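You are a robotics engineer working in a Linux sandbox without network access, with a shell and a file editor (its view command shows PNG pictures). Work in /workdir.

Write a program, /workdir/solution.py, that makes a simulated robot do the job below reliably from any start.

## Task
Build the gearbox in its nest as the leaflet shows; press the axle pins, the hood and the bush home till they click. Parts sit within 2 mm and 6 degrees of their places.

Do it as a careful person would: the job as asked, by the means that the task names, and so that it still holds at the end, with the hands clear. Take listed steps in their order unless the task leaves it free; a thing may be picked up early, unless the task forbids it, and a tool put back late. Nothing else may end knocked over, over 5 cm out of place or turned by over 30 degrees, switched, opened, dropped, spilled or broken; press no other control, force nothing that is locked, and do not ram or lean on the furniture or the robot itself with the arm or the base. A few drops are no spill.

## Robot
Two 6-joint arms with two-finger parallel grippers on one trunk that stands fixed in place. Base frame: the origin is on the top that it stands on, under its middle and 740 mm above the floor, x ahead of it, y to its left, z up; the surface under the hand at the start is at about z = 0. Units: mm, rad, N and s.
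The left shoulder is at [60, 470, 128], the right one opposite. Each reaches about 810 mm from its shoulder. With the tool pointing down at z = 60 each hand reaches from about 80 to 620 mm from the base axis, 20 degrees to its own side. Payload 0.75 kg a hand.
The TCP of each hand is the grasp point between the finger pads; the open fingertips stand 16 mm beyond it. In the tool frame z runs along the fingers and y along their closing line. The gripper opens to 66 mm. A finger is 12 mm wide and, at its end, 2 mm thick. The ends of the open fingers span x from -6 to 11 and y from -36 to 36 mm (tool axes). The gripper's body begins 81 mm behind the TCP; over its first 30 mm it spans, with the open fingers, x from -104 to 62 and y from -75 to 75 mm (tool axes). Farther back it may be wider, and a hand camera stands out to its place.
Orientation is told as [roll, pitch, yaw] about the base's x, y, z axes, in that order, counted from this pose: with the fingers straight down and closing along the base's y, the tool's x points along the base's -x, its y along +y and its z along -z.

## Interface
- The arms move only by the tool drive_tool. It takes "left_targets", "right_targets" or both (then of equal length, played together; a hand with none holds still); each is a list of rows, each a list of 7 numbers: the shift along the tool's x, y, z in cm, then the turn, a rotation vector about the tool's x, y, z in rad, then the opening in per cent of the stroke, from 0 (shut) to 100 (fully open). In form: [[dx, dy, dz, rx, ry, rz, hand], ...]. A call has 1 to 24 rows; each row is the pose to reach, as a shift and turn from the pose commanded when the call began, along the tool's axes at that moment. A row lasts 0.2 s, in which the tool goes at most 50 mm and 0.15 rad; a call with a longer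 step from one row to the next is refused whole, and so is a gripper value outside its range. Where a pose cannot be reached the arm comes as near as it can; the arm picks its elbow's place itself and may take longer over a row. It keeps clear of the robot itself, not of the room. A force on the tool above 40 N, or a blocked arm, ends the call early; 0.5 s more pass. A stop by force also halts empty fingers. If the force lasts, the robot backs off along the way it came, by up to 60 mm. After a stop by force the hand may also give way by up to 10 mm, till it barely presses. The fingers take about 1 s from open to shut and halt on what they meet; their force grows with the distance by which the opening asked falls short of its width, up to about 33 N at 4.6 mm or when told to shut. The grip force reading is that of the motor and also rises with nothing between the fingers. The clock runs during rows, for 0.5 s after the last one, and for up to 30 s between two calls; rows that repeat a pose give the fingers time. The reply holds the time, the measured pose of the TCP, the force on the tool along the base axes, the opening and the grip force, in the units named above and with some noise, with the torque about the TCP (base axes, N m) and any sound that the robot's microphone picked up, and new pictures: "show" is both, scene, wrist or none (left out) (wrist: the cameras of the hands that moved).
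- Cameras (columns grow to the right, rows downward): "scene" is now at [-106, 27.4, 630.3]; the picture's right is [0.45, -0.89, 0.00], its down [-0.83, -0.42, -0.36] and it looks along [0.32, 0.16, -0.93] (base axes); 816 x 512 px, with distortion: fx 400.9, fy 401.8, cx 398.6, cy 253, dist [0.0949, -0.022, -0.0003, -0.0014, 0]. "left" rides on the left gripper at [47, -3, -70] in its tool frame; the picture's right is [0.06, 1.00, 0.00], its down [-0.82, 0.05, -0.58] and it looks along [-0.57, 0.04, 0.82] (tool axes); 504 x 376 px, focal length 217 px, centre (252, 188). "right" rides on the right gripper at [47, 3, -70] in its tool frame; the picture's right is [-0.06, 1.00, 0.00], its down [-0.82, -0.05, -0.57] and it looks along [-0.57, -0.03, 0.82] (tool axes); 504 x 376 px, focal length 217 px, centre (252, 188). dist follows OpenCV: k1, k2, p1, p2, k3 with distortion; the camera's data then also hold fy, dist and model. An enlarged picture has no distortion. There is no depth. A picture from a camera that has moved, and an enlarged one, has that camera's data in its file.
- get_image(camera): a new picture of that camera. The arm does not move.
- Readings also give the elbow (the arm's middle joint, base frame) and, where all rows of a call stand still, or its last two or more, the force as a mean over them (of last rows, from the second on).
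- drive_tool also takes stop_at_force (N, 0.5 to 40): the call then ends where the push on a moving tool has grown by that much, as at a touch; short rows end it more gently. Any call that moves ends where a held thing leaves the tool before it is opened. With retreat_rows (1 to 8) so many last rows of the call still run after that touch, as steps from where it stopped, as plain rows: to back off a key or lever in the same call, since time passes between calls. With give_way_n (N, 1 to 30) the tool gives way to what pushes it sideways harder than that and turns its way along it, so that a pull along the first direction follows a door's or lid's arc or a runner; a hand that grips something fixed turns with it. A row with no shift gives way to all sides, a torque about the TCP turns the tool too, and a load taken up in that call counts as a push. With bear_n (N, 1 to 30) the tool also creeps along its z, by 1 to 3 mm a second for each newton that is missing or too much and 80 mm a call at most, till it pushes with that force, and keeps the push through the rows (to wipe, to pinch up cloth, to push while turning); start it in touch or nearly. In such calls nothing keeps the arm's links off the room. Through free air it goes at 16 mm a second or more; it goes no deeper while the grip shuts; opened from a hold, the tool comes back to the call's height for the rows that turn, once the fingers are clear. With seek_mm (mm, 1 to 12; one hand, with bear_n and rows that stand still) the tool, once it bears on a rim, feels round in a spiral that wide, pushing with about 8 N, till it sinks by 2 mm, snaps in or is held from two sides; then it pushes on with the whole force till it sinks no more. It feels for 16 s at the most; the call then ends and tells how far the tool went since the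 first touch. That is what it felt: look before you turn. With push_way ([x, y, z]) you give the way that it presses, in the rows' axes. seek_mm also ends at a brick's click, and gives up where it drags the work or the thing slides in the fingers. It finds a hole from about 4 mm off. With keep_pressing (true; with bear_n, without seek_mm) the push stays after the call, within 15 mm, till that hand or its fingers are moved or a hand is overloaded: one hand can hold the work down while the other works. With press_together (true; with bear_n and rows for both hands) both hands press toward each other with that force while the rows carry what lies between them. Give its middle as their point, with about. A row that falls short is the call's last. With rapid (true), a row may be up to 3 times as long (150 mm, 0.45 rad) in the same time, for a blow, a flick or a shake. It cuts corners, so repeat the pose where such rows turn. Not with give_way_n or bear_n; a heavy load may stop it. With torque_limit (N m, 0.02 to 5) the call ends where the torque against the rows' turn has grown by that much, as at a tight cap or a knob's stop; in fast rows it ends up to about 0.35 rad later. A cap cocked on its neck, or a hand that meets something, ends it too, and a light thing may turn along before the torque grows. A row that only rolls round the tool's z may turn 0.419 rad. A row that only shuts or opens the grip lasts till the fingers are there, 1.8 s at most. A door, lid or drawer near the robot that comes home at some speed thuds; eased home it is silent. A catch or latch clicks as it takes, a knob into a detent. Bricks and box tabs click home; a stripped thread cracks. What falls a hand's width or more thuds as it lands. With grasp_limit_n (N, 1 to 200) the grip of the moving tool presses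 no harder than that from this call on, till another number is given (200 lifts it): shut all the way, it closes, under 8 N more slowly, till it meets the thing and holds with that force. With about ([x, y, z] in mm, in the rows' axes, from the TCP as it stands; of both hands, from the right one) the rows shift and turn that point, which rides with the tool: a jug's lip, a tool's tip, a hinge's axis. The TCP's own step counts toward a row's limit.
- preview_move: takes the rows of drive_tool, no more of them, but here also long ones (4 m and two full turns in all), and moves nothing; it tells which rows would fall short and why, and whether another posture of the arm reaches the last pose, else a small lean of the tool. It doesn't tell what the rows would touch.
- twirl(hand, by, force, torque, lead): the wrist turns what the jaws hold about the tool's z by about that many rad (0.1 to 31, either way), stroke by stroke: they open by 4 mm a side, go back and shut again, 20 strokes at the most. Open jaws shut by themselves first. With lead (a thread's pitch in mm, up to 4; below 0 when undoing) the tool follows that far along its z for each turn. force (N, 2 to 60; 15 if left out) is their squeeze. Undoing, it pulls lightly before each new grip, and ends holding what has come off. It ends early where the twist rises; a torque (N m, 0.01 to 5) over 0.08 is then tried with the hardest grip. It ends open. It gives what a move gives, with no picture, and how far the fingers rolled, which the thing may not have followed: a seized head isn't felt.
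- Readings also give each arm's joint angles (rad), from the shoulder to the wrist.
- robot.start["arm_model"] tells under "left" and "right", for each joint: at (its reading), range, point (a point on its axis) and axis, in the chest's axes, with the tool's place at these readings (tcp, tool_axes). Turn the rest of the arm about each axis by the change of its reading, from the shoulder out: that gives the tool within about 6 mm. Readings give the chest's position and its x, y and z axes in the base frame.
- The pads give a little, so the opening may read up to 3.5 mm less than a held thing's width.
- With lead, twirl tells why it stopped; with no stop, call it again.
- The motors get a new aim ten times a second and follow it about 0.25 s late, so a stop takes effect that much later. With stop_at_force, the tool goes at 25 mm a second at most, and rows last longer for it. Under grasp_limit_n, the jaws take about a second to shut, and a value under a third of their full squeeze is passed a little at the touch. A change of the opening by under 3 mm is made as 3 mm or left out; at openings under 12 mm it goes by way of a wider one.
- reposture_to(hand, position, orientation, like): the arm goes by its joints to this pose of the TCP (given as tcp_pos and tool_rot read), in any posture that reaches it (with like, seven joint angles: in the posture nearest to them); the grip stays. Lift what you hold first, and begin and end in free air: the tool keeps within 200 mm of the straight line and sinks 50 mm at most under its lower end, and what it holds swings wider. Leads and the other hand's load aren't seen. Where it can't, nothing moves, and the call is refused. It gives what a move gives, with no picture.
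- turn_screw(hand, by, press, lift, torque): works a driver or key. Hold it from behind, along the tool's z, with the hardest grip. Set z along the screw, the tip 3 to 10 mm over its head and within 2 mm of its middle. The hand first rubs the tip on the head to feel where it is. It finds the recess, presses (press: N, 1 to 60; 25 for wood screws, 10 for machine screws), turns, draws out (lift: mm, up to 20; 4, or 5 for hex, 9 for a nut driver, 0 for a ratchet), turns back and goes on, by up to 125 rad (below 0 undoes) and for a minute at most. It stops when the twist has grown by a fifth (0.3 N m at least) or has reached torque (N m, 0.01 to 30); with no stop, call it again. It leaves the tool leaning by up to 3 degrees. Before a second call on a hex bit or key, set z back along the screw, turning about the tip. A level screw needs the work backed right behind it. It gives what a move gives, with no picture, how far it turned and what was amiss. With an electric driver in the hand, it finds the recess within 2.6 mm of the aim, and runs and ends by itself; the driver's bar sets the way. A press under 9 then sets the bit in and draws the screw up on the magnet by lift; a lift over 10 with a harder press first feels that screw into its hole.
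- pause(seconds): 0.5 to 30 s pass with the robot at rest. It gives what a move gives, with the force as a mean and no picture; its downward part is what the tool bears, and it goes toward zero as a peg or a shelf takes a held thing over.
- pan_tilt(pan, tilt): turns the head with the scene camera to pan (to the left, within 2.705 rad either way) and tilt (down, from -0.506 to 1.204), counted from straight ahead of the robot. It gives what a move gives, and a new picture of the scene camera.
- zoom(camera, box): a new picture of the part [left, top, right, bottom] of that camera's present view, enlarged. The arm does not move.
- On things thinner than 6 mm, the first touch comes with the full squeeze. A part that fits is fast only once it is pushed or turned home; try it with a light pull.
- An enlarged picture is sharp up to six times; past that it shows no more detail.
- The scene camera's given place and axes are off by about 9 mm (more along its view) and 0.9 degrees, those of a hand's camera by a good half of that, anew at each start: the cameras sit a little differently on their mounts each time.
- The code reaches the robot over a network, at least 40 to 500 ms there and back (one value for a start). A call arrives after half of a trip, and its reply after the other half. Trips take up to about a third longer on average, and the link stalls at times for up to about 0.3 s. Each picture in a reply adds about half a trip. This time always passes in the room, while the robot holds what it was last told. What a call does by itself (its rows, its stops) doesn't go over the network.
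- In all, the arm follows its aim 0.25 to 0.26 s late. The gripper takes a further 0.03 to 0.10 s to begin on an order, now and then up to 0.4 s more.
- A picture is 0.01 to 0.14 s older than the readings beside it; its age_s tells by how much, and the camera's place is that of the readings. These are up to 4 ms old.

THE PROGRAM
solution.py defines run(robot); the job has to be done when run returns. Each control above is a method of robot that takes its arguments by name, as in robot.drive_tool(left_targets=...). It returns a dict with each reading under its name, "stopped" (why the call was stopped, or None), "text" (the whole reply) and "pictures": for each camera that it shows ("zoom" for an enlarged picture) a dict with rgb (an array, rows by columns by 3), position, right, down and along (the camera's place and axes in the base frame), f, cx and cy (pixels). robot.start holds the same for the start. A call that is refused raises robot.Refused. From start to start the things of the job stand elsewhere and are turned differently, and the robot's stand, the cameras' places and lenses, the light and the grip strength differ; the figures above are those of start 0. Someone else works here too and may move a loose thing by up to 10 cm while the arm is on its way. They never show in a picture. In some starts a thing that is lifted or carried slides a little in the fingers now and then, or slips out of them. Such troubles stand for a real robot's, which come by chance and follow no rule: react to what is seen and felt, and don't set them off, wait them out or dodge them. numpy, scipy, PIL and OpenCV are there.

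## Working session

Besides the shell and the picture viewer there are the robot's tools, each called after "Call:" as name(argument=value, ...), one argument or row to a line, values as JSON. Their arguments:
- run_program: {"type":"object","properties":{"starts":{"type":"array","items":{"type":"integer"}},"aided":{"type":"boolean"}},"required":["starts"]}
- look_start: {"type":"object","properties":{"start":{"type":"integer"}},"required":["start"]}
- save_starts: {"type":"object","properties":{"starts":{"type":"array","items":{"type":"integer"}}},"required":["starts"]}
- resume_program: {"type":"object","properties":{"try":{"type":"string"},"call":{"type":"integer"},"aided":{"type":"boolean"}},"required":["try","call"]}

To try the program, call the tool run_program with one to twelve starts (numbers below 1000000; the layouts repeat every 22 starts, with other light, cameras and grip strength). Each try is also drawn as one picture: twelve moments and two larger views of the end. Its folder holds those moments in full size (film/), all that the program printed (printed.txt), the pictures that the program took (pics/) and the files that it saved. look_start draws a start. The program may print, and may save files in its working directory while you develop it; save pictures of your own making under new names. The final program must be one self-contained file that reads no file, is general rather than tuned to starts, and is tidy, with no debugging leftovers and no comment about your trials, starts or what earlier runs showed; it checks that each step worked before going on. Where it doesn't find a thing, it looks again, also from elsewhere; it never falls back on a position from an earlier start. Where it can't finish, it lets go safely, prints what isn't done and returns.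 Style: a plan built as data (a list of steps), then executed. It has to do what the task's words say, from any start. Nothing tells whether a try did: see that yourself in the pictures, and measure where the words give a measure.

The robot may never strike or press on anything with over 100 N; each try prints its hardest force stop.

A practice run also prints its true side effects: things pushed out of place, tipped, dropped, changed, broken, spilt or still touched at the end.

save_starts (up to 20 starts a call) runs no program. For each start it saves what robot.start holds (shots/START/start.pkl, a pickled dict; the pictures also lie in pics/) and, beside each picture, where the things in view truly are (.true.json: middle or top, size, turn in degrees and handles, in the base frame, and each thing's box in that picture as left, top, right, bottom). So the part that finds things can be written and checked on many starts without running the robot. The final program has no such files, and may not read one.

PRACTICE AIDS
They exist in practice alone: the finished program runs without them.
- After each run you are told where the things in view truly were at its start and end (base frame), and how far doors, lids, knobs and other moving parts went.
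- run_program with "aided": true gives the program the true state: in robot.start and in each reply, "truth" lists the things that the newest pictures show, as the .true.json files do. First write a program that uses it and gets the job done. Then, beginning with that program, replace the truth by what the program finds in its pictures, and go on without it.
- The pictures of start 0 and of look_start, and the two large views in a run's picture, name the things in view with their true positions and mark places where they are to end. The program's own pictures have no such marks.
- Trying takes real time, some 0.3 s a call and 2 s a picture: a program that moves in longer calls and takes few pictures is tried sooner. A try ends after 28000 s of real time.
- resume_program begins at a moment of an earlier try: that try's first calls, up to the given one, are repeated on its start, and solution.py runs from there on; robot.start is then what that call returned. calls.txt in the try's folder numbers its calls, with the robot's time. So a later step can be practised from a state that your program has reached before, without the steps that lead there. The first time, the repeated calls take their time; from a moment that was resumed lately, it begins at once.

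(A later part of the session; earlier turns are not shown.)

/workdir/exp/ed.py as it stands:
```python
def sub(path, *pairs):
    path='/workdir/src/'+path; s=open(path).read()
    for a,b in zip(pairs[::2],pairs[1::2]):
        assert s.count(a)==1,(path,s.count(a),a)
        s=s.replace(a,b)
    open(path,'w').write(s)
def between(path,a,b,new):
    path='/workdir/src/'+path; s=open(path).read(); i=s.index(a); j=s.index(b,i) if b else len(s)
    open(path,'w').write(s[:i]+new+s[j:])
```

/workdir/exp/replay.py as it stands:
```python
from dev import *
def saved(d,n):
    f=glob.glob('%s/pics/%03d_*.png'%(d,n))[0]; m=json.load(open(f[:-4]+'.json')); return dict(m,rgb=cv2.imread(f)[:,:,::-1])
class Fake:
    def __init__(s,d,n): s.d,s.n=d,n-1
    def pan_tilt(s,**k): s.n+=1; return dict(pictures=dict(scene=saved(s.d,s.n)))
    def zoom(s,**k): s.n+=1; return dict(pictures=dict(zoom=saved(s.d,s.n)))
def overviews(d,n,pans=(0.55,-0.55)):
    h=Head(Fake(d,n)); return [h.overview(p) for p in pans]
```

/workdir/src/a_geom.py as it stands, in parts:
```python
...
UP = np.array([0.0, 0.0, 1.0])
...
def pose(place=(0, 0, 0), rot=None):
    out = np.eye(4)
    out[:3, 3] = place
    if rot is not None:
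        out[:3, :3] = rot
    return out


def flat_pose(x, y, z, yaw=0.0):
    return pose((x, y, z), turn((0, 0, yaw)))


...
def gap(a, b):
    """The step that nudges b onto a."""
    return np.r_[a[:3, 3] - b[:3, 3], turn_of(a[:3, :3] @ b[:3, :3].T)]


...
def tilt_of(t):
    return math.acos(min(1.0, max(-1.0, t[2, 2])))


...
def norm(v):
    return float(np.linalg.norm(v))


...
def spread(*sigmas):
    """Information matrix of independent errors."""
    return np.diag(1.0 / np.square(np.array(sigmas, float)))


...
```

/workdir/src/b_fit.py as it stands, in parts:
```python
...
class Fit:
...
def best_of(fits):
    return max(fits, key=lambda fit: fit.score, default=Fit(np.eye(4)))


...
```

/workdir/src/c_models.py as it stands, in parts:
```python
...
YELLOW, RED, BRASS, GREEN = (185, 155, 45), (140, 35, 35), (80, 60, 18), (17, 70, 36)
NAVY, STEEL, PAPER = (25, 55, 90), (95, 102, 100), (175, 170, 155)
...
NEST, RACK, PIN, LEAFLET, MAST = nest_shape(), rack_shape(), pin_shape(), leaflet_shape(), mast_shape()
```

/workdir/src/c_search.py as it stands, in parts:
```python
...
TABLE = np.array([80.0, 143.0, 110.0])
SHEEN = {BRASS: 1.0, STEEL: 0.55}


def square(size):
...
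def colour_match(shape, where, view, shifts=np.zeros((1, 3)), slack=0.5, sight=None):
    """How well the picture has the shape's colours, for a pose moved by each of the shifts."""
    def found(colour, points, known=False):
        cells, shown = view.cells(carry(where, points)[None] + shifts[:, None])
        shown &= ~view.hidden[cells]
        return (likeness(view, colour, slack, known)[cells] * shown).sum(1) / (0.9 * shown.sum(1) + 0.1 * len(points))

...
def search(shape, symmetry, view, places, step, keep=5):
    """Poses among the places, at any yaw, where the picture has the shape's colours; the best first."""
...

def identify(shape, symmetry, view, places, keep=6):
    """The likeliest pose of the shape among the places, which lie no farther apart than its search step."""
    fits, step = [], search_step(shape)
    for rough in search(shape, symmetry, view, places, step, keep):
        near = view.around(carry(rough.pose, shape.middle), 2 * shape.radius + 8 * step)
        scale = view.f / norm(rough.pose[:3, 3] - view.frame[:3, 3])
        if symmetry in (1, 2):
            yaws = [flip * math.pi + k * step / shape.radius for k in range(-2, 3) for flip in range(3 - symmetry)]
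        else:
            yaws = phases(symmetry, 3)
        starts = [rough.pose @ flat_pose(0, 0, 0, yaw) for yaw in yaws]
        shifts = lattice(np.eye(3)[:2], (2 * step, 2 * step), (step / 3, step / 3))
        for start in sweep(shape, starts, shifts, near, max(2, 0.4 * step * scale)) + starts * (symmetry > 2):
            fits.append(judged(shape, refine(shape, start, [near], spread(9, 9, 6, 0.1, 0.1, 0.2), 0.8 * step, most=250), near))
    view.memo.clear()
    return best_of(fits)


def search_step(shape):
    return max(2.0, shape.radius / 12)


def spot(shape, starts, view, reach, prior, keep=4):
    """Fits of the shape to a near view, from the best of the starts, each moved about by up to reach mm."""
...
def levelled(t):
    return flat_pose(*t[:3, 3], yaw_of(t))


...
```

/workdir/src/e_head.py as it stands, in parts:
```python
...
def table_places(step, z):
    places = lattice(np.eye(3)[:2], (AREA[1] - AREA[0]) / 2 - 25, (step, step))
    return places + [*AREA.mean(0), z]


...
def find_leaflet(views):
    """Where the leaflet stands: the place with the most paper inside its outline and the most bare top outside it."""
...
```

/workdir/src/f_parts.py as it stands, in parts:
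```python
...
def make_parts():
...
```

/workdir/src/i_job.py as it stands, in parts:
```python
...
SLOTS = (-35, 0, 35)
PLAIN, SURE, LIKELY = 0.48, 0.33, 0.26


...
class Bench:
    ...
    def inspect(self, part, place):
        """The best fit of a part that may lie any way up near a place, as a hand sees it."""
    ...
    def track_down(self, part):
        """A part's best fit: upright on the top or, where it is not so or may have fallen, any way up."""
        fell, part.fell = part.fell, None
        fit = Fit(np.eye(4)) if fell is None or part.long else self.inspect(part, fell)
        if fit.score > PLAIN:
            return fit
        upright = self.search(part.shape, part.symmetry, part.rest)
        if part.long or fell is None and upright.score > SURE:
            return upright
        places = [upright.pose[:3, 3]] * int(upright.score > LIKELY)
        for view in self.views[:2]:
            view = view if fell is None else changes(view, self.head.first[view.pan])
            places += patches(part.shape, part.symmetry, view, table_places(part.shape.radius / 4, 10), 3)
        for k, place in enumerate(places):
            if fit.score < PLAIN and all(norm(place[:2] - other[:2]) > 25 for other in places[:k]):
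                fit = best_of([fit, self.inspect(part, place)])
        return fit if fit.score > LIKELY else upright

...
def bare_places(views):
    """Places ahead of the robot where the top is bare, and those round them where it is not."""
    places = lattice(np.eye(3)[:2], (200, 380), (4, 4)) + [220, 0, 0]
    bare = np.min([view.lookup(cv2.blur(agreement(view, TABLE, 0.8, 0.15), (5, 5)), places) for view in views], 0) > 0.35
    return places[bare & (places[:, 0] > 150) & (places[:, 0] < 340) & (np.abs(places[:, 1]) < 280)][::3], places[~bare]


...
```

```bash
cd /workdir; cat > /tmp/p.py <<'E'
from ed import *
sub('c_search.py','def identify(shape, symmetry, view, places, keep=6):','def identify(shape, symmetry, view, places, keep=18):',
'''    for rough in search(shape, symmetry, view, places, step, keep):
''','''    for rank, rough in enumerate(search(shape, symmetry, view, places, step, keep)):
        if rank >= 6 and best_of(fits).score > SURE:
            break
''','''SHEEN = {BRASS: 1.0, STEEL: 0.55}
''','''SHEEN = {BRASS: 1.0, STEEL: 0.55}
PLAIN, SURE, LIKELY = 0.48, 0.33, 0.26
''')
sub('i_job.py','''PLAIN, SURE, LIKELY = 0.48, 0.33, 0.26
''','','''                fit = best_of([fit, self.inspect(part, place)])
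''','''                found = self.inspect(part, place)
                confirms = upright.score > LIKELY and norm(gap(found.pose, upright.pose)[:2]) < 15 and tilt_of(found.pose) < 0.25
                fit = best_of([fit, Fit(found.pose, found.score + 0.12 * confirms)])
''')
E
./r /tmp/p.py; cat > /tmp/s.py <<'E'
from replay import *
import resource,tracemalloc
rss=lambda:resource.getrusage(0).ru_maxrss//1024
vs=overviews('runs/045_start142',4); print('views',rss())
tracemalloc.start()
def pk(tag): print(tag,rss(),[x>>20 for x in tracemalloc.get_traced_memory()],round(time.process_time())); tracemalloc.reset_peak()
for v in vs:
    f=identify(NEST,1,v,table_places(search_step(NEST),0)); pk('nest')
seen=[best_of(spot(NEST, [levelled(f.pose)], view, 20, spread(20, 20, 10, 0.02, 0.02, 0.1))) for view in vs]; pk('spot')
find_leaflet(vs); pk('leaflet')
bare_places(vs); pk('bare')
for n,p in make_parts().items():
    if not p.pin:
        f=identify(p.shape,p.symmetry,vs[0],table_places(search_step(p.shape),p.rest)); pk((n,round(f.score,2),np.round(f.pose[:2,3])))
E
./r /tmp/s.py
```

```text
views 115
nest 198 [0, 82] 4
nest 205 [0, 83] 6
spot 302 [94, 149] 7
leaflet 311 [131, 181] 8
bare 311 [131, 176] 8
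('housing', np.float64(0.59), array([ 316., -118.])) 312 [67, 182] 11
('motor', np.float64(0.35), array([ 153., -248.])) 312 [68, 183] 13
('driver board', np.float64(0.65), array([124.,  48.])) 316 [68, 178] 15
('output gear', np.float64(0.48), array([124., 137.])) 316 [68, 130] 16
('hood', np.float64(0.83), array([-120.,  249.])) 317 [69, 171] 19
('bush', np.float64(0.64), array([ -24., -167.])) 325 [69, 169] 20
('white gear', np.float64(0.6), array([186., 285.])) 383 [70, 239] 21
('yellow gear', np.float64(0.5), array([159., 339.])) 383 [71, 132] 22
('red gear', np.float64(0.47), array([213., 229.])) 383 [72, 133] 23
```

```bash
cd /workdir && ls src bak | head -60 && cat final && wc -l src/* solution.py && grep -n "def colour_match" -A45 src/c_search.py
```

```text
bak:
final_045.py
src_039
src_040
src_041
src_044
src_045

src:
0_doc.py
a_geom.py
b_fit.py
c_models.py
c_search.py
d_arm.py
e_hand.py
e_head.py
f_parts.py
g_room.py
h_grasp.py
i_job.py
#!/bin/bash
cd /workdir; cat src/*.py | grep -v '#dev$' > solution.py; python3 -m py_compile solution.py
     8 src/0_doc.py
   289 src/a_geom.py
   183 src/b_fit.py
   140 src/c_models.py
   278 src/c_search.py
   294 src/d_arm.py
   103 src/e_hand.py
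    67 src/e_head.py
    75 src/f_parts.py
   104 src/g_room.py
   169 src/h_grasp.py
   690 src/i_job.py
  2362 solution.py
  4762 total
80:def colour_match(shape, where, view, shifts=np.zeros((1, 3)), slack=0.5, sight=None):
81-    """How well the picture has the shape's colours, for a pose moved by each of the shifts."""
82-
83-    def found(colour, points, known=False):
84-        cells, shown = view.cells(carry(where, points)[None] + shifts[:, None])
85-        shown &= ~view.hidden[cells]
86-        return (likeness(view, colour, slack, known)[cells] * shown).sum(1) / (0.9 * shown.sum(1) + 0.1 * len(points))
87-
88-    groups, beside = swatches(shape, unit(carry(inv(where), view.frame[:3, 3]) - shape.middle) if sight is None else sight)
89-    score = np.prod([(found(colour, points) + 0.03) ** weight for colour, points, weight in groups], 0)
90-    return score * (1 - 0.9 * found(groups[0][0], beside, True))
91-
92-
93-def search(shape, symmetry, view, places, step, keep=5):
94-    """Poses among the places, at any yaw, where the picture has the shape's colours; the best first."""
95-    pixels, depth = view.project(places + shape.middle[2] * UP)
96-    shown = view.inside(pixels) & (depth > 20)
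97-    if not shown.any():
98-        return []
99-    scale = view.f / np.median(depth[shown])
100-    places, box = places[shown], (int(shape.radius * scale * 1.6) + 1,) * 2
101-    for colour, _, weight in swatches(shape)[0]:
102-        share = view.lookup(cv2.blur(likeness(view, colour, 0.5), box), places + shape.middle[2] * UP)
103-        places = places[share > 0.05 * weight ** 2]
104-    places = places[view.clear(places + shape.high[2] * UP)] if len(places) else places
105-    if len(places) == 0:
106-        return []
107-    turns = int(math.pi * shape.radius / step / symmetry) + 1 if symmetry in (1, 2) else 1
108-    yaws = np.arange(turns) * 2 * math.pi / max(symmetry, 1) / turns
109-    slack = round(max(0.5, 0.4 * step * scale), 1)
110-    scores = np.array([colour_match(shape, flat_pose(0, 0, 0, yaw), view, places, slack, UP) for yaw in yaws])
111-    found, score = [], scores.max(0)
112-    while len(found) < keep and score.max() > 0.05:
113-        k = int(np.argmax(score))
114-        found.append(Fit(flat_pose(*places[k], yaws[np.argmax(scores[:, k])]), float(score[k])))
115-        score[np.linalg.norm(places - places[k], axis=1) < 0.8 * shape.radius] = -1
116-    return found
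117-
118-
119-def phases(symmetry, count):
120-    """Turns that try out the places of a gear's teeth."""
121-    return np.arange(count) * 2 * math.pi / count / symmetry if symmetry > 2 else np.zeros(1)
122-
123-
124-def judged(shape, fit, view):
125-    """The fit with a score for both edges and colours."""
```

```bash
cd /workdir && cat > /tmp/p.py <<'EOF'
from ed import *
sub('c_search.py',
"    scores = np.array([colour_match(shape, flat_pose(0, 0, 0, yaw), view, places, slack, UP) for yaw in yaws])\n",
"    lots = np.array_split(places, len(places) // 1000 + 1)\n"
"    scores = np.array([np.concatenate([colour_match(shape, flat_pose(0, 0, 0, yaw), view, lot, slack, UP) for lot in lots])\n"
"                       for yaw in yaws])\n")
EOF
./r /tmp/p.py; grep -n "def swatches" -B2 -A32 src/c_search.py; grep -n "def likeness" -B2 -A22 src/c_search.py
```

```text
58-
59-
60:def swatches(shape, sight=UP):
61-    """The shape seen from a direction, as (colour, points, weight) with the main colour first; and points just beside it."""
62-    key = tuple(np.round(4 * sight))
63-    if key not in shape.swatches:
64-        sight, step = unit(np.array(key)), shape.radius / 30
65-        places = lattice(np.linalg.svd(sight[None])[2][1:], (shape.radius + 8,) * 2, (step, step)) + shape.middle
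66-        eye = shape.middle + 3000 * sight
67-        share, face = shape.hits(eye, places)
68-        points = (eye + (places - eye) * np.minimum(share, 1)[:, None])[face >= 0]
69-        colours, kind, area = np.unique(shape.colours[face[face >= 0]], axis=0, return_inverse=True, return_counts=True)
70-        weights = np.sqrt(area) * (area > 0.03 * area.sum())
71-        weights /= weights.sum()
72-        mixed = np.random.RandomState(0).permutation
73-        groups = [(colours[k], mixed(points[kind.ravel() == k])[:int(10 + 60 * weights[k])], weights[k])
74-                  for k in np.argsort(-area)]
75-        apart = cKDTree(places[face >= 0]).query(places)[0]
76-        shape.swatches[key] = [group for group in groups if group[2]], mixed(places[(apart > 3) & (apart < 6)])[:40]
77-    return shape.swatches[key]
78-
79-
80-def colour_match(shape, where, view, shifts=np.zeros((1, 3)), slack=0.5, sight=None):
81-    """How well the picture has the shape's colours, for a pose moved by each of the shifts."""
82-
83-    def found(colour, points, known=False):
84-        cells, shown = view.cells(carry(where, points)[None] + shifts[:, None])
85-        shown &= ~view.hidden[cells]
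86-        return (likeness(view, colour, slack, known)[cells] * shown).sum(1) / (0.9 * shown.sum(1) + 0.1 * len(points))
87-
88-    groups, beside = swatches(shape, unit(carry(inv(where), view.frame[:3, 3]) - shape.middle) if sight is None else sight)
89-    score = np.prod([(found(colour, points) + 0.03) ** weight for colour, points, weight in groups], 0)
90-    return score * (1 - 0.9 * found(groups[0][0], beside, True))
91-
92-
27-
28-
29:def likeness(view, colour, blur, known=False):
30-    """The blurred agreement with a colour, where the picture does not show the bare top nor, unless wanted, a known thing."""
31-    key = tuple(colour)
32-    if "bare" not in view.memo:
33-        view.memo["bare"] = agreement(view, TABLE, 0.3, 0.12)
34-    if key not in view.memo:
35-        view.memo[key] = agreement(view, colour, SHEEN.get(key, 0.4), 0.2) * (1 - view.memo["bare"])
36-    if (key, blur, known) not in view.memo:
37-        view.memo[key, blur, known] = cv2.GaussianBlur(view.memo[key] * (1 if known else 1 - view.known), (0, 0), blur)
38-    return view.memo[key, blur, known]
39-
40-
41-def discount(view, things):
42-    """Notes the pixels that show the strong colours which known things have there; returns the view."""
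43-    for shape, where in things:
44-        wide = 2 * int(4 * view.f / norm(where[:3, 3] - view.frame[:3, 3])) + 1
45-        for colour in np.unique(shape.colours[np.ptp(shape.colours, axis=1) > 40], axis=0):
46-            mask = cv2.dilate(view.mask(carry(where, shape.quads[(shape.colours == colour).all(1)])), square(wide))
47-            view.known = np.maximum(view.known, mask * np.minimum(1.5 * agreement(view, colour, 0.7, 0.25), 1))
48-    return view
49-
50-
51-def changes(view, before):
```

```bash
cd /workdir && sed -n 1,360p src/i_job.py
```

```text
# ---------------------------------------------------------------- knowing where things are

PANS = [(0.55, -0.55), (1.15, -1.15), (0.0, 1.75, -1.75)]
SURVEY = [(0, 0, 95, 0, 0), (10, 30, 62, 0, 0), (40, 20, 65, 0.9, 0), (0, 0, 75, -1.1, 0), (0, -20, 62, 0.2, -0.4)]
SLOTS = (-35, 0, 35)


def believed(fit, name):
    if fit.score < LIKELY:
        raise Setback("the %s is nowhere to be seen" % name)
    return fit.pose


class Bench:
    """The hands and what is known of the things around them."""

    def __init__(self, robot):
        self.robot, self.ear = robot, Ear()
        self.hands = [Hand(robot, "left", self.ear), Hand(robot, "right", self.ear)]
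        self.head, self.room, self.parts = Head(robot), Room(), make_parts()
        self.planner = Planner(robot, self.hands, self.room)
        self.nest = self.housing = self.rack = self.bare = None
        self.slots = list(SLOTS)
        self.views = []

    def travel(self, hand, goal):
        """Up, over and down to a pose, with the other hand out of the way."""
        if goal is not hand.home:
            self.park([other for other in self.hands if other is not hand])
        load = hand.burden()
        start, above = cruising(hand.grip, load), cruising(goal, load)
        way = steps(hand.grip, start, 14) + self.room.route(hand, start, above, hand.opening, load) + steps(above, goal, 14)
        self.views = []
        if not hand.follow(hand.angles_along(way)):
            raise Setback("the %s hand was stopped on its way" % hand.side)

    def park(self, hands=None):
        for hand in self.hands if hands is None else hands:
            if norm(gap(hand.grip, hand.home)[:3]) > 40:
                self.travel(hand, hand.home)

    def search(self, shape, symmetry, rest):
        """The best fit of an upright thing as the head sees it; the head turns further till it is sure."""
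        self.park()
        places, fits = table_places(search_step(shape), rest), []
        for pans in PANS:
            self.views += [self.head.overview(pan) for pan in pans if pan not in [view.pan for view in self.views]]
            fits += [identify(shape, symmetry, view, places) for view in self.views if view.pan in pans]
            note("  search", round(shape.radius), np.array([f.score for f in fits]), best_of(fits).pose[:3, 3], np.degrees(yaw_of(best_of(fits).pose)), np.degrees(tilt_of(best_of(fits).pose)))  #dev
            if best_of(fits).score > SURE:
                break
        return best_of(fits)

    def things(self, part):
        """The shapes and poses of the known things other than the part."""
        things = [(NEST, self.nest)] + [(other.shape, other.pose) for other in self.parts.values() if other is not part]
        return [(shape, where) for shape, where in things + [(self.stock(), self.rack)] * (not part.racked) if where is not None]

    def overlook(self, place):
        """Brings a hand's camera over a place, if it can; returns that hand."""
        self.park()
        vantage = self.planner.vantage(place)
        if vantage is not None:
            vantage.hand.jaws = STROKE
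            self.travel(vantage.hand, vantage.pick)
            return vantage.hand

    def inspect(self, part, place):
        """The best fit of a part that may lie any way up near a place, as a hand sees it."""
        hand, shape, fits = self.overlook(place), part.shape, []
        if hand is not None:
            view = discount(hand.look(), self.things(part))
            places = np.r_[place[:2], 12] + lattice(np.eye(3)[:2], (45, 45), (shape.radius / 4,) * 2)
            for patch in patches(shape, part.symmetry, view, places, 3):
                if best_of(fits).score < PLAIN:
                    views = [view, discount(hand.look(patch, 2 * shape.radius + 30), self.things(part))]
                    fits.append(spot_fallen(shape, part.symmetry, patch, views))
                    note("  inspect", part.name, patch, fits[-1].score, carry(fits[-1].pose, shape.middle), "tilt", np.degrees(tilt_of(fits[-1].pose)), "pic", views[-1].n); mark("inspect", views, [(part.name, fits[-1].pose)])  #dev
        return best_of(fits)

    def track_down(self, part):
        """A part's best fit: upright on the top or, where it is not so or may have fallen, any way up."""
        fell, part.fell = part.fell, None
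        fit = Fit(np.eye(4)) if fell is None or part.long else self.inspect(part, fell)
        if fit.score > PLAIN:
            return fit
        upright = self.search(part.shape, part.symmetry, part.rest)
        if part.long or fell is None and upright.score > SURE:
            return upright
        places = [upright.pose[:3, 3]] * int(upright.score > LIKELY)
        for view in self.views[:2]:
            view = view if fell is None else changes(view, self.head.first[view.pan])
            places += patches(part.shape, part.symmetry, view, table_places(part.shape.radius / 4, 10), 3)
        for k, place in enumerate(places):
            if fit.score < PLAIN and all(norm(place[:2] - other[:2]) > 25 for other in places[:k]):
                found = self.inspect(part, place)
                confirms = upright.score > LIKELY and norm(gap(found.pose, upright.pose)[:2]) < 15 and tilt_of(found.pose) < 0.25
                fit = best_of([fit, Fit(found.pose, found.score + 0.12 * confirms)])
        return fit if fit.score > LIKELY else upright

    def memorize(self):
        """Takes pictures of the top in which a small thing that falls later will stand out."""
        self.park()
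        self.head.first.update({pan: self.head.overview(pan) for pan in PANS[0]})

    def track_pin(self, part):
        """The best fit of a pin that has fallen: where the head sees something new, or below the place where it was lost."""
        self.park()
        known = [thing for thing in self.things(part) if thing[0] not in (NEST, self.parts["housing"].shape)]
        known += [(PIN, self.rack @ pose((x, 0, 0))) for x in SLOTS]
        new = [speck for pan in PANS[0] for speck in specks(changes(self.head.overview(pan), self.head.first[pan]), known)]
        new = sorted(new, key=lambda speck: -speck.count)[:6]
        note("  specks", [(np.round(s.pose[:2, 3]).tolist(), round(s.score), s.count) for s in new])  #dev
        taken = [other.pose for other in self.parts.values() if other.pin and other.seated]
        taken, fit = taken + [self.rack @ pose((x, 0, 0)) for x in self.slots], Fit(np.eye(4))
        for speck, reach in [(speck, 8) for speck in new[:2]] + [(Fit(pose(part.fell)), 20)] + [(speck, 8) for speck in new[2:]]:
            hand = self.overlook(speck.pose[:3, 3]) if fit.score == 0 else None
            if hand is not None:
                found = spot_pin(speck, reach, hand.looks(np.r_[speck.pose[:2, 3], 10], 65), self.things(part))
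                note("  inspect", part.name, speck.pose[:3, 3], found.score, carry(found.pose, PIN.middle), "tilt", np.degrees(tilt_of(found.pose)), "pic", len(PICS) - 1); FITS.append(dict(tag="pin", views=[(n, PICS[n]["frame"]) for n in (len(PICS) - 2, len(PICS) - 1)], items=[(part.name, found.pose)], place=speck.pose, others=[(s is NEST, len(s.a), w) for s, w in self.things(part)]))  #dev
                loose = tilt_of(found.pose) > 0.3 or all(norm(gap(found.pose, other)[:2]) > 6 for other in taken)
                if loose and found.score > 0.52:
                    fit = found
        return fit

    def survey(self):
        """Finds the nest, and by it learns how the joints and the head's camera err."""
        guess = self.nest = levelled(believed(self.search(NEST, 1, 0.0), "nest"))
        guess[2, 3], views = 0.0, self.views[:2]
        seen = [best_of(spot(NEST, [guess], view, 20, spread(20, 20, 10, 0.02, 0.02, 0.1))) for view in views]
        for view, fit in zip(views, seen):
            self.head.align(view, fit.pose, guess)
        self.room.leaflet = find_leaflet(views).pose
        for hand in self.hands:
            hand.sightings = []
            for x, y, z, yaw, pitch in SURVEY:
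                grip = pitched(downward(guess[:3, 3] + [x, y * hand.sign, z], -hand.sign * (math.pi / 2 + yaw)), pitch)
                while self.room.clearance([grip], hand.opening)[0] < 25 and grip[0, 3] < 300:
                    grip[0, 3] += 5
                self.travel(hand, grip)
                self.sight_nest(hand, guess)
            if len(hand.sightings) < 3:
                raise Setback("the %s hand's camera does not find the nest" % hand.side)
        for view, fit in zip(views, seen):
            self.head.align(view, fit.pose, self.nest)
        note("  nest", self.nest[:3, 3], np.degrees(yaw_of(self.nest)), [np.round(h.offsets * 1e3) for h in self.hands])  #dev
        note("  res", np.abs([gap(h.chain.forward(q + h.offsets)[0] @ s, self.nest) * DEG for h in self.hands for q, s in h.sightings]).max(0))  #dev
        self.room.leaflet = find_leaflet(views).pose
        self.head.covers.append((LEAFLET, self.room.leaflet))
        self.housing, self.bare = raised(self.nest, NEST_FLOOR), bare_places(views)
        self.park()
        self.views = views

    def sight_nest(self, hand, guess):
        views, first = [hand.look()], not hand.sightings
        heights, yaws, reach, tilt = ((-12, 0, 12), np.arange(-2, 3) * 0.04, 35, 0.08) if first else ((0,), (0,), 15, 0.04)
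        starts = [self.nest @ flat_pose(0, 0, z, yaw) for z in heights for yaw in yaws]
        prior = spread(20, 20, 8, tilt, tilt, 0.1)
        fit = best_of(spot(NEST, starts, views[0], reach, prior))
        if fit.score > 0.3:
            views.append(hand.look(carry(fit.pose, NEST.middle), 110))
            fit = refine(NEST, fit.pose, views, prior, 1.5)
            hand.sightings.append((views[-1].q, inv(views[-1].grip) @ fit.pose))
            note("  nest", fit.score, fit.count, gap(fit.pose, self.nest) * DEG, "pic", views[-1].n); mark("nest", views, [("nest", fit.pose)])  #dev
            self.nest = calibrate(self.hands, guess)

    def find(self, part):
        if part.racked:
            self.rack = believed(self.search(RACK, 2, 5.0), "rack of pins") if self.rack is None else self.rack
            part.pose = self.rack @ pose((self.slots[0], 0, 0))
        else:
            part.pose = believed(self.track_pin(part) if part.pin else self.track_down(part), part.name)

    def find_parts(self):
        for part in self.parts.values():
            if part.pose is None and not part.pin:
                self.find(part)

    def clutter(self, part):
        return cKDTree(np.vstack([carry(where, shape.cloud()) for shape, where in self.things(part)]))

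    def stock(self):
        """The rack with the pins that are left in it."""
        shape = Shape().add(RACK, np.eye(4))
        for x in self.slots:
            shape.add(PIN, pose((x, 0, 0)))
        return shape.done()

    def assembly(self, nest, but=None):
        """What is built so far, in the housing's frame."""
        shape = Shape().add(NEST, pose(-NEST_FLOOR * UP)) if nest else Shape()
        for part in self.parts.values():
            if part.seated and part is not but:
                shape.add(part.shape, part.seat)
        return shape.done()

    def sight_assembly(self, views, others=()):
        """The housing's pose as a hand's camera now has it."""
        fit = refine_about(self.assembly(True), self.housing, views, spread(1.2, 1.2, 0.5, 0.004, 0.004, 0.01), 2.2, others)
        if self.parts["housing"].seated and not any(shape.radius > 50 for shape, _ in others):
            others = [*others, (NEST, raised(fit.pose, -NEST_FLOOR))]
            fit = refine_about(self.assembly(False), fit.pose, views, spread(0.5, 0.5, 0.15, 0.002, 0.002, 0.006), 0.9, others)
        note("  asm", fit.score, fit.count, gap(fit.pose, self.housing) * DEG)  #dev
        return fit.pose if fit.score > 0.25 else self.housing

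    def sight_part(self, hand, part):
        """Finds a loose part, and any close beside it, from above."""
        view = hand.look()
        if part.pin:
            return self.sight_rack(hand, part, view) if part.racked else None
        fits = spot_loose(part.shape, part.symmetry, part.pose, view, 20)[:3]
        views = [view, hand.look(carry(fits[0].pose, part.shape.middle), part.span)] if fits else []
        prior = spread(5, 5, 4, 0.08, 0.08, 0.2)
        fit = best_of(refine_round(part.shape, part.symmetry, fit.pose, views, prior, 2) for fit in fits)
        if fits and tilt_of(fit.pose) < 0.05:
            fit = refine(part.shape, fit.pose, views, spread(5, 5, 4, 0.012, 0.012, 0.2), 1.5, anchor=levelled(fit.pose))
        note("  sight", part.name, np.array([f.score for f in fits]), fit.score, judged(part.shape, fit, view).score, fit.pose[:3, 3], np.degrees(tilt_of(fit.pose)), gap(fit.pose, part.pose) * DEG, "pic", view.n); mark("sight", views, [(part.name, fit.pose)])  #dev
        if judged(part.shape, fit, view).score < LIKELY:
            part.pose, part.fell = None, part.pose[:3, 3]
            raise Setback("the %s is not where it was" % part.name)
        part.pose = fit.pose
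        for other in self.parts.values():
            if other is not part and not other.seated and not other.pin and other.pose is not None:
                if norm(gap(other.pose, part.pose)[:2]) < other.shape.radius + part.shape.radius + 20:
                    fit = best_of(spot_loose(other.shape, other.symmetry, other.pose, view, 12))
                    other.pose = fit.pose if fit.score > 0.45 and fit.count > 50 else other.pose

    def sight_rack(self, hand, part, view):
        starts = [self.rack @ flat_pose(0, 0, z, yaw) for z in (-5, 0, 5) for yaw in np.arange(-2, 3) * 0.05]
        prior = spread(20, 20, 5, 0.006, 0.006, 0.2)
        fit = best_of(judged(RACK, fit, view) for fit in spot(RACK, [levelled(start) for start in starts], view, 20, prior))
        if fit.score < LIKELY:
            self.rack = part.pose = None
            raise Setback("the rack of pins is not where it was")
        views = [view, hand.look(carry(fit.pose, (self.slots[0], 0, 10)), 70)]
        self.rack = best_of(refine(self.stock(), raised(levelled(fit.pose), z), views, prior, 1.5) for z in (-2, 0, 2)).pose
        part.pose = self.rack @ pose((self.slots[0], 0, 0))
        pin = refine(PIN, part.pose, views[1:], spread(0.2, 0.2, 0.3, 0.03, 0.03, 1e-4), 1.5, [(RACK, self.rack)])
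        note("  sight rack", fit.score, "pin", pin.score, self.rack[:3, 3], gap(pin.pose, part.pose) * DEG, "pic", view.n); mark("rack", views, [("rack", self.rack), ("pin 1", pin.pose)])  #dev
        if pin.score < 0.3:
            self.slots.append(self.slots.pop(0))
            part.pose = None
            raise Setback("no pin stands in that hole of the rack")

    def sight_again(self, hand, part):
        """Corrects a loose part's pose from close by."""
        shape, where = (self.stock(), self.rack) if part.racked else (part.shape, part.pose)
        views = hand.looks(carry(part.pose, part.shape.middle), 50 if part.pin else part.span)
        prior = spread(3, 3, *((1.2, 0.015, 0.015) if tilt_of(where) < 0.1 else (0.4 if part.pin else 3, 0.05, 0.05)), 0.05)
        fit = refine(shape, where, views, prior, 3)
        if fit.score < 0.55 and not part.racked:
            starts = [where @ flat_pose(0, 0, 0, yaw) for yaw in phases(part.symmetry, 3)]
            others = spot(shape, starts, views[1], 12, prior)
            fit = best_of([fit] + [refine_round(shape, part.symmetry, other.pose, views, prior) for other in others])
        note("  again", fit.score, gap(fit.pose, where) * DEG, "pic", views[-1].n); mark("again", views, [("rack" if part.racked else part.name, fit.pose)])  #dev
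        if fit.score < 0.3:
            part.pose, part.fell = None, part.pose[:3, 3]
            raise Setback("the %s has moved" % part.name)
        part.pose = fit.pose @ inv(where) @ part.pose
        self.rack = fit.pose if part.racked else self.rack

    def sight_load(self, hand, first=False):
        """Finds how the part sits in the fingers, where it may have slid or swung; returns the pictures."""
        part = hand.load
        views = hand.looks(carry(hand.grip @ hand.held, part.shape.middle * [1, 1, 0]), max(45, part.span - 7))
        grip = views[-1].grip
        if part.pin:
            prior = in_axes(grip, *np.array([0.6, 0.25, 0.25, 0.01, 0.02, 1e-4]) * (1 if first else 0.3))
            pitches, shifts, margin = np.arange(-6, 7) * 0.035, np.arange(-1.5, 6.1, 0.25)[:, None] * -UP, 0.12
        else:
            prior = in_axes(grip, 1.5, 0.4, 0.8, 0.015, 0.06, 0.1 if part.gear else 0.015 if part.symmetry else 1e-4)
            pitches = np.linspace(-1, 1, 5) * min(0.2, 5 / part.shape.radius)
            shifts, margin = lattice(grip[:3, [0, 2]].T, (7, 7), (0.4, 0.4)), 0.06
        fit = refine_round(part.shape, part.symmetry * first, grip @ hand.held, views, prior)
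        swung = [grip @ pose(-4 * UP, turn((0, pitch, 0))) @ pose(4 * UP) @ hand.held for pitch in pitches]
        slack, least = max(2, 0.5 * views[-1].f / norm(grip[:3, 3] - views[-1].frame[:3, 3])), fit.score + margin
        starts = [t @ flat_pose(0, 0, 0, yaw) for t in swung for yaw in phases(part.symmetry, 3)]
        for start in sweep(part.shape, starts, shifts, views[-1], slack):
            other = refine(part.shape, start, views, prior, 1.5)
            note("     other", other.score - least + margin, gap(inv(grip) @ other.pose, hand.held) * DEG) if part.pin else 0  #dev
            fit = other if other.score > max(least, fit.score) else fit
        note("  held", fit.score, fit.count, gap(inv(grip) @ fit.pose, hand.held) * DEG, "pic", views[-1].n); mark("held", views, [(part.name, fit.pose)])  #dev
        hand.held = inv(grip) @ fit.pose
        return views

    def sight_seat(self, hand, part):
        """How high over its seat a part stands, or None where it is not on its way into it."""
        seat = self.housing @ part.seat
        offset = (hand.grip @ hand.mount)[:3, 3] - seat[:3, 3]
        back = max(0.0, 0.5 * offset[2] - norm(offset[:2]))
        grip = nudged(hand.grip, np.r_[back * unit(hand.grip[:2, 0]), 0, 0, 0, 0])
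        if part.pin and self.room.clearance([grip], hand.opening)[0] > 8:
            hand.line(grip)
        views = hand.looks(carry(seat, part.shape.middle), part.span)
        housing = self.sight_assembly(views, [(part.shape, seat)])
        slack = 0.6 if part.long else 0.25
        prior = spread(slack, slack, 2, 0.015, 0.015, 0.1 if part.symmetry > 2 else 0.02)
        others, seat = [(self.assembly(True, part), housing)], housing @ part.seat
        starts = [raised(seat, z) for z in np.arange(0, min(part.entry + 2, 8), 1.5)]
        fit = best_of(refine_round(part.shape, part.symmetry, start, views, prior, 1.5, others) for start in starts)
        miss = gap(fit.pose, seat)
        note("  seat", fit.score, fit.count, miss * DEG, "pic", views[-1].n); mark("seat", views, [(part.name, fit.pose), ("assembly", housing)])  #dev
        if fit.score < (0.5 if part.pin else 0.35) or norm(miss[:2]) > 2:
            return None
        if part.name == "housing":
            shift = np.clip(carry(inv(housing), fit.pose[:3, 3])[:2], -0.4, 0.4)
            self.housing = self.nest @ flat_pose(*shift, NEST_FLOOR, np.clip(miss[5], -0.006, 0.006))
        part.seat = part.seat @ flat_pose(0, 0, 0, miss[5] * (part.symmetry > 2))
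        return miss[2] + norm(miss[3:5]) * part.shape.radius * 0.5


def bare_places(views):
    """Places ahead of the robot where the top is bare, and those round them where it is not."""
    places = lattice(np.eye(3)[:2], (200, 380), (4, 4)) + [220, 0, 0]
    bare = np.min([view.lookup(cv2.blur(agreement(view, TABLE, 0.8, 0.15), (5, 5)), places) for view in views], 0) > 0.35
    return places[bare & (places[:, 0] > 150) & (places[:, 0] < 340) & (np.abs(places[:, 1]) < 280)][::3], places[~bare]


# ---------------------------------------------------------------- handling the parts

FORCES, PIN_GRIP, STEEP = (6, 11, 16, 21), 17, 0.75
PECKS = [(0, 0), (0, 0), (-0.8, 0), (0.8, 0), (0, 0), (0, 0.8), (0, -0.8), (-1.5, 0), (1.5, 0), (0, 0)]


class Job(Bench):
    def take(self, part, seat):
        """Picks a part up so that it can be put at a pose; returns the hand that holds it."""
        self.park()
        grasp = self.plan(part, seat)
        grasp.hand.jaws = grasp.opening
        self.travel(grasp.hand, cruising(part.pose @ grasp.pick))
        self.sight_part(grasp.hand, part)
        return self.grab(part, self.plan(part, seat, [grasp.hand]))

    def grab(self, part, grasp):
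        def pick(share):
            return part.pose @ pose(share * grasp.way) @ grasp.pick

        hand = grasp.hand
        hand.jaws = grasp.opening
        self.travel(hand, pick(1))
        self.sight_again(hand, part)
        hand.settle(pick(0.92), (1.5, 2.5, 0.03, 0.03))
        if part.pin and not grasp.upright:
            hand.settle(raised(pick(0), 8), (1.0, 2.0, 0.03, 0.03))
            hand.creep_to(pick(0)[2, 3] - 4, 2.5, plumb=True)
        else:
            hand.line(pick(0.08), pace=5)
            hand.settle(pick(0), (1.0, 0.9, 0.03, 0.03), tries=4)
        miss = gap(inv(part.pose) @ hand.grip, grasp.pick)
        hand.set_jaws(0)
        note("  shut", hand.opening, grasp.width, miss * DEG)  #dev
        if not hand.fills(grasp.width):
            self.planner.misses.append(pick(0))
            hand.set_jaws(grasp.opening)
            hand.line(pick(1), pace=5)
            part.pose, part.fell = None, part.pose[:3, 3]
            raise Setback("the fingers missed the %s" % part.name)
```

```bash
cd /workdir && ./final && python3 exp/lint.py; wc solution.py; grep -n "#dev\|note(\|mark(\|open(\|pickle\|truth" solution.py | head; cp solution.py bak/final_046.py; rm -rf bak/src_046; cp -r src bak/src_046; free -m
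```

```text
unused top []
unused methods []
unused attrs set()
2370 lines; {100: 260, 120: 47, 130: 1, 140: 0, 150: 0}
["# Places in the housing: x from the motor's end to the output, z from its underside."]
['            print("Trying to %s: %s." % (title, setback))', '            print("Not done:", "; ".join(left[0] for left in PLAN[number:-1] or [step]))', '    print("The gearbox is built.")']
  2369  15181 120811 solution.py
               total        used        free      shared  buff/cache   available
Mem:            3984         389        3351          13         503        3595
Swap:              0           0           0
```

Call:
run_program(
  starts=[150,152,154,164,173,155,156],
)

```text
start 150: the program ran to its end; ended at 848 s after 718 calls; force stops 0; side effects: none; picture: runs/046_start150/film.png
truly, at the start (base frame, mm): gear housing middle [101.0, -212.0, 20.0], turned 23.0 degrees; white gear middle [225.0, 279.0, 18.0], turned 79.0 degrees; yellow gear middle [237.0, 338.0, 18.0], turned 79.0 degrees; red gear middle [214.0, 220.0, 18.0], turned 79.0 degrees; output gear middle [104.0, 78.0, 24.0], turned -66.0 degrees; worm motor middle [244.0, -17.0, 8.0], turned 134.0 degrees; motor driver board middle [141.0, -64.0, 17.0], turned -123.0 degrees; gearbox hood middle [-197.0, 204.0, 10.0], turned 11.0 degrees; output bush middle [186.0, -307.0, 11.0], turned -129.0 degrees; housing parts board middle [156.0, -248.0, 6.0], turned 109.0 degrees; gear parts board middle [181.0, 287.0, 9.0], turned 79.0 degrees
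truly, at the end (base frame, mm): gear housing middle [130.0, 20.0, 23.0], turned 90.0 degrees; output gear middle [131.0, 63.0, 38.0], turned -81.0 degrees; gearbox hood middle [130.0, 20.0, 28.0], turned 90.0 degrees; output bush middle [131.0, 63.0, 42.0], turned -82.0 degrees; gear parts board middle [183.0, 286.0, 9.0], turned 79.0 degrees; housing parts board middle [156.0, -248.0, 6.0], turned 109.0 degrees
The gearbox is built.

start 152: the program ran to its end; ended at 813 s after 680 calls; force stops 1, the hardest at 44 N; side effects: none; picture: runs/046_start152/film.png
truly, at the start (base frame, mm): gear housing middle [11.0, -246.0, 20.0], turned -116.0 degrees; white gear middle [147.0, 237.0, 18.0], turned 97.0 degrees; yellow gear middle [140.0, 296.0, 18.0], turned 97.0 degrees; red gear middle [155.0, 177.0, 18.0], turned 97.0 degrees; output gear middle [262.0, 207.0, 10.0], turned 110.0 degrees; worm motor middle [317.0, -186.0, 8.0], turned 2.0 degrees; motor driver board middle [37.0, -124.0, 12.0], turned 20.0 degrees; gearbox hood middle [-114.0, 218.0, 10.0], turned 19.0 degrees; output bush middle [283.0, 99.0, 6.0], turned -25.0 degrees; gear parts board middle [103.0, 231.0, 9.0], turned 97.0 degrees; housing parts board middle [82.0, -203.0, 6.0], turned 84.0 degrees
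truly, at the end (base frame, mm): gear housing middle [130.0, 20.0, 23.0], turned 90.0 degrees; output gear middle [131.0, 63.0, 38.0], turned 81.0 degrees; gearbox hood middle [130.0, 20.0, 28.0], turned 90.0 degrees; output bush middle [132.0, 63.0, 42.0], turned -46.0 degrees; gear parts board middle [103.0, 229.0, 9.0], turned 98.0 degrees; housing parts board middle [82.0, -203.0, 6.0], turned 84.0 degrees
Trying to lay the motor into its pocket: the motor is not where it was.
The gearbox is built.

start 154: the program ran to its end; ended at 925 s after 680 calls; force stops 1, the hardest at 40 N; side effects: none; picture: runs/046_start154/film.png
truly, at the start (base frame, mm): gear housing middle [14.0, -171.0, 20.0], turned 179.0 degrees; white gear middle [120.0, 200.0, 18.0], turned 90.0 degrees; yellow gear middle [120.0, 260.0, 18.0], turned 90.0 degrees; red gear middle [120.0, 140.0, 18.0], turned 90.0 degrees; output gear middle [188.0, 216.0, 10.0], turned -162.0 degrees; worm motor middle [108.0, -213.0, 13.0], turned -78.0 degrees; motor driver board middle [194.0, -18.0, 7.0], turned 44.0 degrees; gearbox hood middle [-114.0, 224.0, 10.0], turned 16.0 degrees; output bush middle [217.0, -83.0, 6.0], turned -90.0 degrees; gear parts board middle [75.0, 200.0, 9.0], turned 90.0 degrees; housing parts board middle [42.0, -239.0, 6.0], turned 79.0 degrees
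truly, at the end (base frame, mm): gear housing middle [80.0, -30.0, 23.0], turned 90.0 degrees; output gear middle [81.0, 13.0, 38.0], turned -106.0 degrees; gearbox hood middle [80.0, -30.0, 28.0], turned 90.0 degrees; output bush middle [81.0, 13.0, 42.0], turned -113.0 degrees; gear parts board middle [75.0, 200.0, 9.0], turned 90.0 degrees; housing parts board middle [42.0, -239.0, 6.0], turned 79.0 degrees
Trying to press the bush home: the bush is not where it was.
The gearbox is built.

start 164: the program ran to its end; ended at 1035 s after 663 calls; force stops 0; side effects: none; picture: runs/046_start164/film.png
truly, at the start (base frame, mm): gear housing middle [321.0, -117.0, 15.0], turned -52.0 degrees; white gear middle [192.0, 281.0, 18.0], turned 116.0 degrees; yellow gear middle [166.0, 335.0, 18.0], turned 116.0 degrees; red gear middle [219.0, 228.0, 18.0], turned 116.0 degrees; output gear middle [130.0, 136.0, 13.0], turned -13.0 degrees; worm motor middle [148.0, -231.0, 13.0], turned 125.0 degrees; motor driver board middle [129.0, 50.0, 15.0], turned -57.0 degrees; gearbox hood middle [-109.0, 253.0, 10.0], turned 66.0 degrees; output bush middle [-22.0, -152.0, 6.0], turned -55.0 degrees; housing parts board middle [113.0, -211.0, 6.0], turned 89.0 degrees; gear parts board middle [152.0, 262.0, 9.0], turned 116.0 degrees
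truly, at the end (base frame, mm): gear housing middle [130.0, 20.0, 23.0], turned 90.0 degrees; output gear middle [130.0, 63.0, 38.0], turned -15.0 degrees; gearbox hood middle [130.0, 20.0, 28.0], turned 90.0 degrees; output bush middle [131.0, 63.0, 42.0], turned -52.0 degrees; gear parts board middle [153.0, 261.0, 9.0], turned 116.0 degrees; housing parts board middle [113.0, -211.0, 6.0], turned 89.0 degrees
The gearbox is built.

start 173: the program ran to its end; ended at 780 s after 731 calls; force stops 0; side effects: none; picture: runs/046_start173/film.png
truly, at the start (base frame, mm): gear housing middle [34.0, -148.0, 20.0], turned 9.0 degrees; white gear middle [236.0, 299.0, 18.0], turned 104.0 degrees; yellow gear middle [221.0, 357.0, 18.0], turned 104.0 degrees; red gear middle [251.0, 241.0, 18.0], turned 104.0 degrees; output gear middle [90.0, 127.0, 14.0], turned -17.0 degrees; worm motor middle [311.0, -336.0, 8.0], turned -1.0 degrees; motor driver board middle [93.0, -297.0, 12.0], turned 166.0 degrees; gearbox hood middle [-66.0, 225.0, 10.0], turned 55.0 degrees; output bush middle [192.0, 147.0, 6.0], turned -154.0 degrees; gear parts board middle [192.0, 288.0, 9.0], turned 104.0 degrees; housing parts board middle [70.0, -215.0, 6.0], turned 79.0 degrees
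truly, at the end (base frame, mm): gear housing middle [130.0, 20.0, 23.0], turned 90.0 degrees; output gear middle [131.0, 62.0, 38.0], turned -31.0 degrees; gearbox hood middle [130.0, 20.0, 28.0], turned 90.0 degrees; output bush middle [131.0, 63.0, 42.0], turned -157.0 degrees; gear parts board middle [193.0, 287.0, 9.0], turned 105.0 degrees; housing parts board middle [70.0, -215.0, 6.0], turned 79.0 degrees
Trying to put the output gear on its shaft: the output gear is not where it was.
The gearbox is built.

start 155: the program ran to its end; ended at 950 s after 878 calls; force stops 0; side effects: none; picture: runs/046_start155/film.png
truly, at the start (base frame, mm): gear housing middle [157.0, -162.0, 20.0], turned 168.0 degrees; white gear middle [170.0, 205.0, 18.0], turned 87.0 degrees; yellow gear middle [173.0, 265.0, 18.0], turned 87.0 degrees; red gear middle [167.0, 145.0, 18.0], turned 87.0 degrees; output gear middle [117.0, 90.0, 24.0], turned 135.0 degrees; worm motor middle [70.0, -322.0, 13.0], turned 50.0 degrees; motor driver board middle [96.0, -29.0, 21.0], turned 171.0 degrees; gearbox hood middle [-32.0, 285.0, 10.0], turned -114.0 degrees; output bush middle [230.0, -243.0, 6.0], turned 64.0 degrees; gear parts board middle [125.0, 208.0, 9.0], turned 87.0 degrees; housing parts board middle [65.0, -225.0, 6.0], turned 83.0 degrees
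truly, at the end (base frame, mm): gear housing middle [130.0, 20.0, 23.0], turned 90.0 degrees; output gear middle [131.0, 64.0, 38.0], turned 127.0 degrees; gearbox hood middle [130.0, 20.0, 28.0], turned 90.0 degrees; output bush middle [131.0, 63.0, 42.0], turned -8.0 degrees; gear parts board middle [126.0, 208.0, 9.0], turned 87.0 degrees; housing parts board middle [65.0, -225.0, 6.0], turned 83.0 degrees
Trying to press the hood home: the hood is not where it was.
The gearbox is built.

start 156: the program ran to its end; ended at 995 s after 853 calls; force stops 0; side effects: none; picture: runs/046_start156/film.png
truly, at the start (base frame, mm): gear housing middle [189.0, -81.0, 18.0], turned -11.0 degrees; white gear middle [227.0, 273.0, 18.0], turned 116.0 degrees; yellow gear middle [201.0, 327.0, 18.0], turned 116.0 degrees; red gear middle [252.0, 219.0, 18.0], turned 116.0 degrees; output gear middle [-167.0, 278.0, 10.0], turned -92.0 degrees; worm motor middle [72.0, -267.0, 9.0], turned 73.0 degrees; motor driver board middle [74.0, -99.0, 12.0], turned 44.0 degrees; gearbox hood middle [-47.0, 317.0, 10.0], turned 67.0 degrees; output bush middle [-35.0, 91.0, 6.0], turned 97.0 degrees; gear parts board middle [186.0, 254.0, 9.0], turned 116.0 degrees; housing parts board middle [58.0, -158.0, 6.0], turned 88.0 degrees
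truly, at the end (base frame, mm): gear housing middle [80.0, 70.0, 23.0], turned 90.0 degrees; output gear middle [80.0, 113.0, 38.0], turned 60.0 degrees; gearbox hood middle [80.0, 70.0, 28.0], turned 90.0 degrees; output bush middle [80.0, 113.0, 42.0], turned 53.0 degrees; gear parts board middle [185.0, 256.0, 9.0], turned 115.0 degrees; housing parts board middle [58.0, -158.0, 6.0], turned 88.0 degrees
Trying to set the housing into the nest: the housing slipped out of the fingers.
Trying to put the white gear on its pin: the white gear slipped out of the fingers.
The gearbox is built.
```

```bash
cd /workdir && cmp solution.py bak/final_046.py && ls runs | tail -8 && ls runs/046_start156 runs/046_start156/film && grep -n -i "force\|stopp" runs/046_start152/calls.txt | head -5; head -3 runs/046_start152/calls.txt
```

```text
045_start151
046_start150
046_start152
046_start154
046_start155
046_start156
046_start164
046_start173
runs/046_start156:
calls.txt
film
film.png
pics
printed.txt
solution.py

runs/046_start156/film:
00_0s.png
01_34s.png
02_101s.png
03_140s.png
04_196s.png
05_230s.png
06_358s.png
07_498s.png
08_617s.png
09_727s.png
10_897s.png
11_995s.png
1 3.3 s drive_tool
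2 5.9 s drive_tool
3 7.2 s pan_tilt
```

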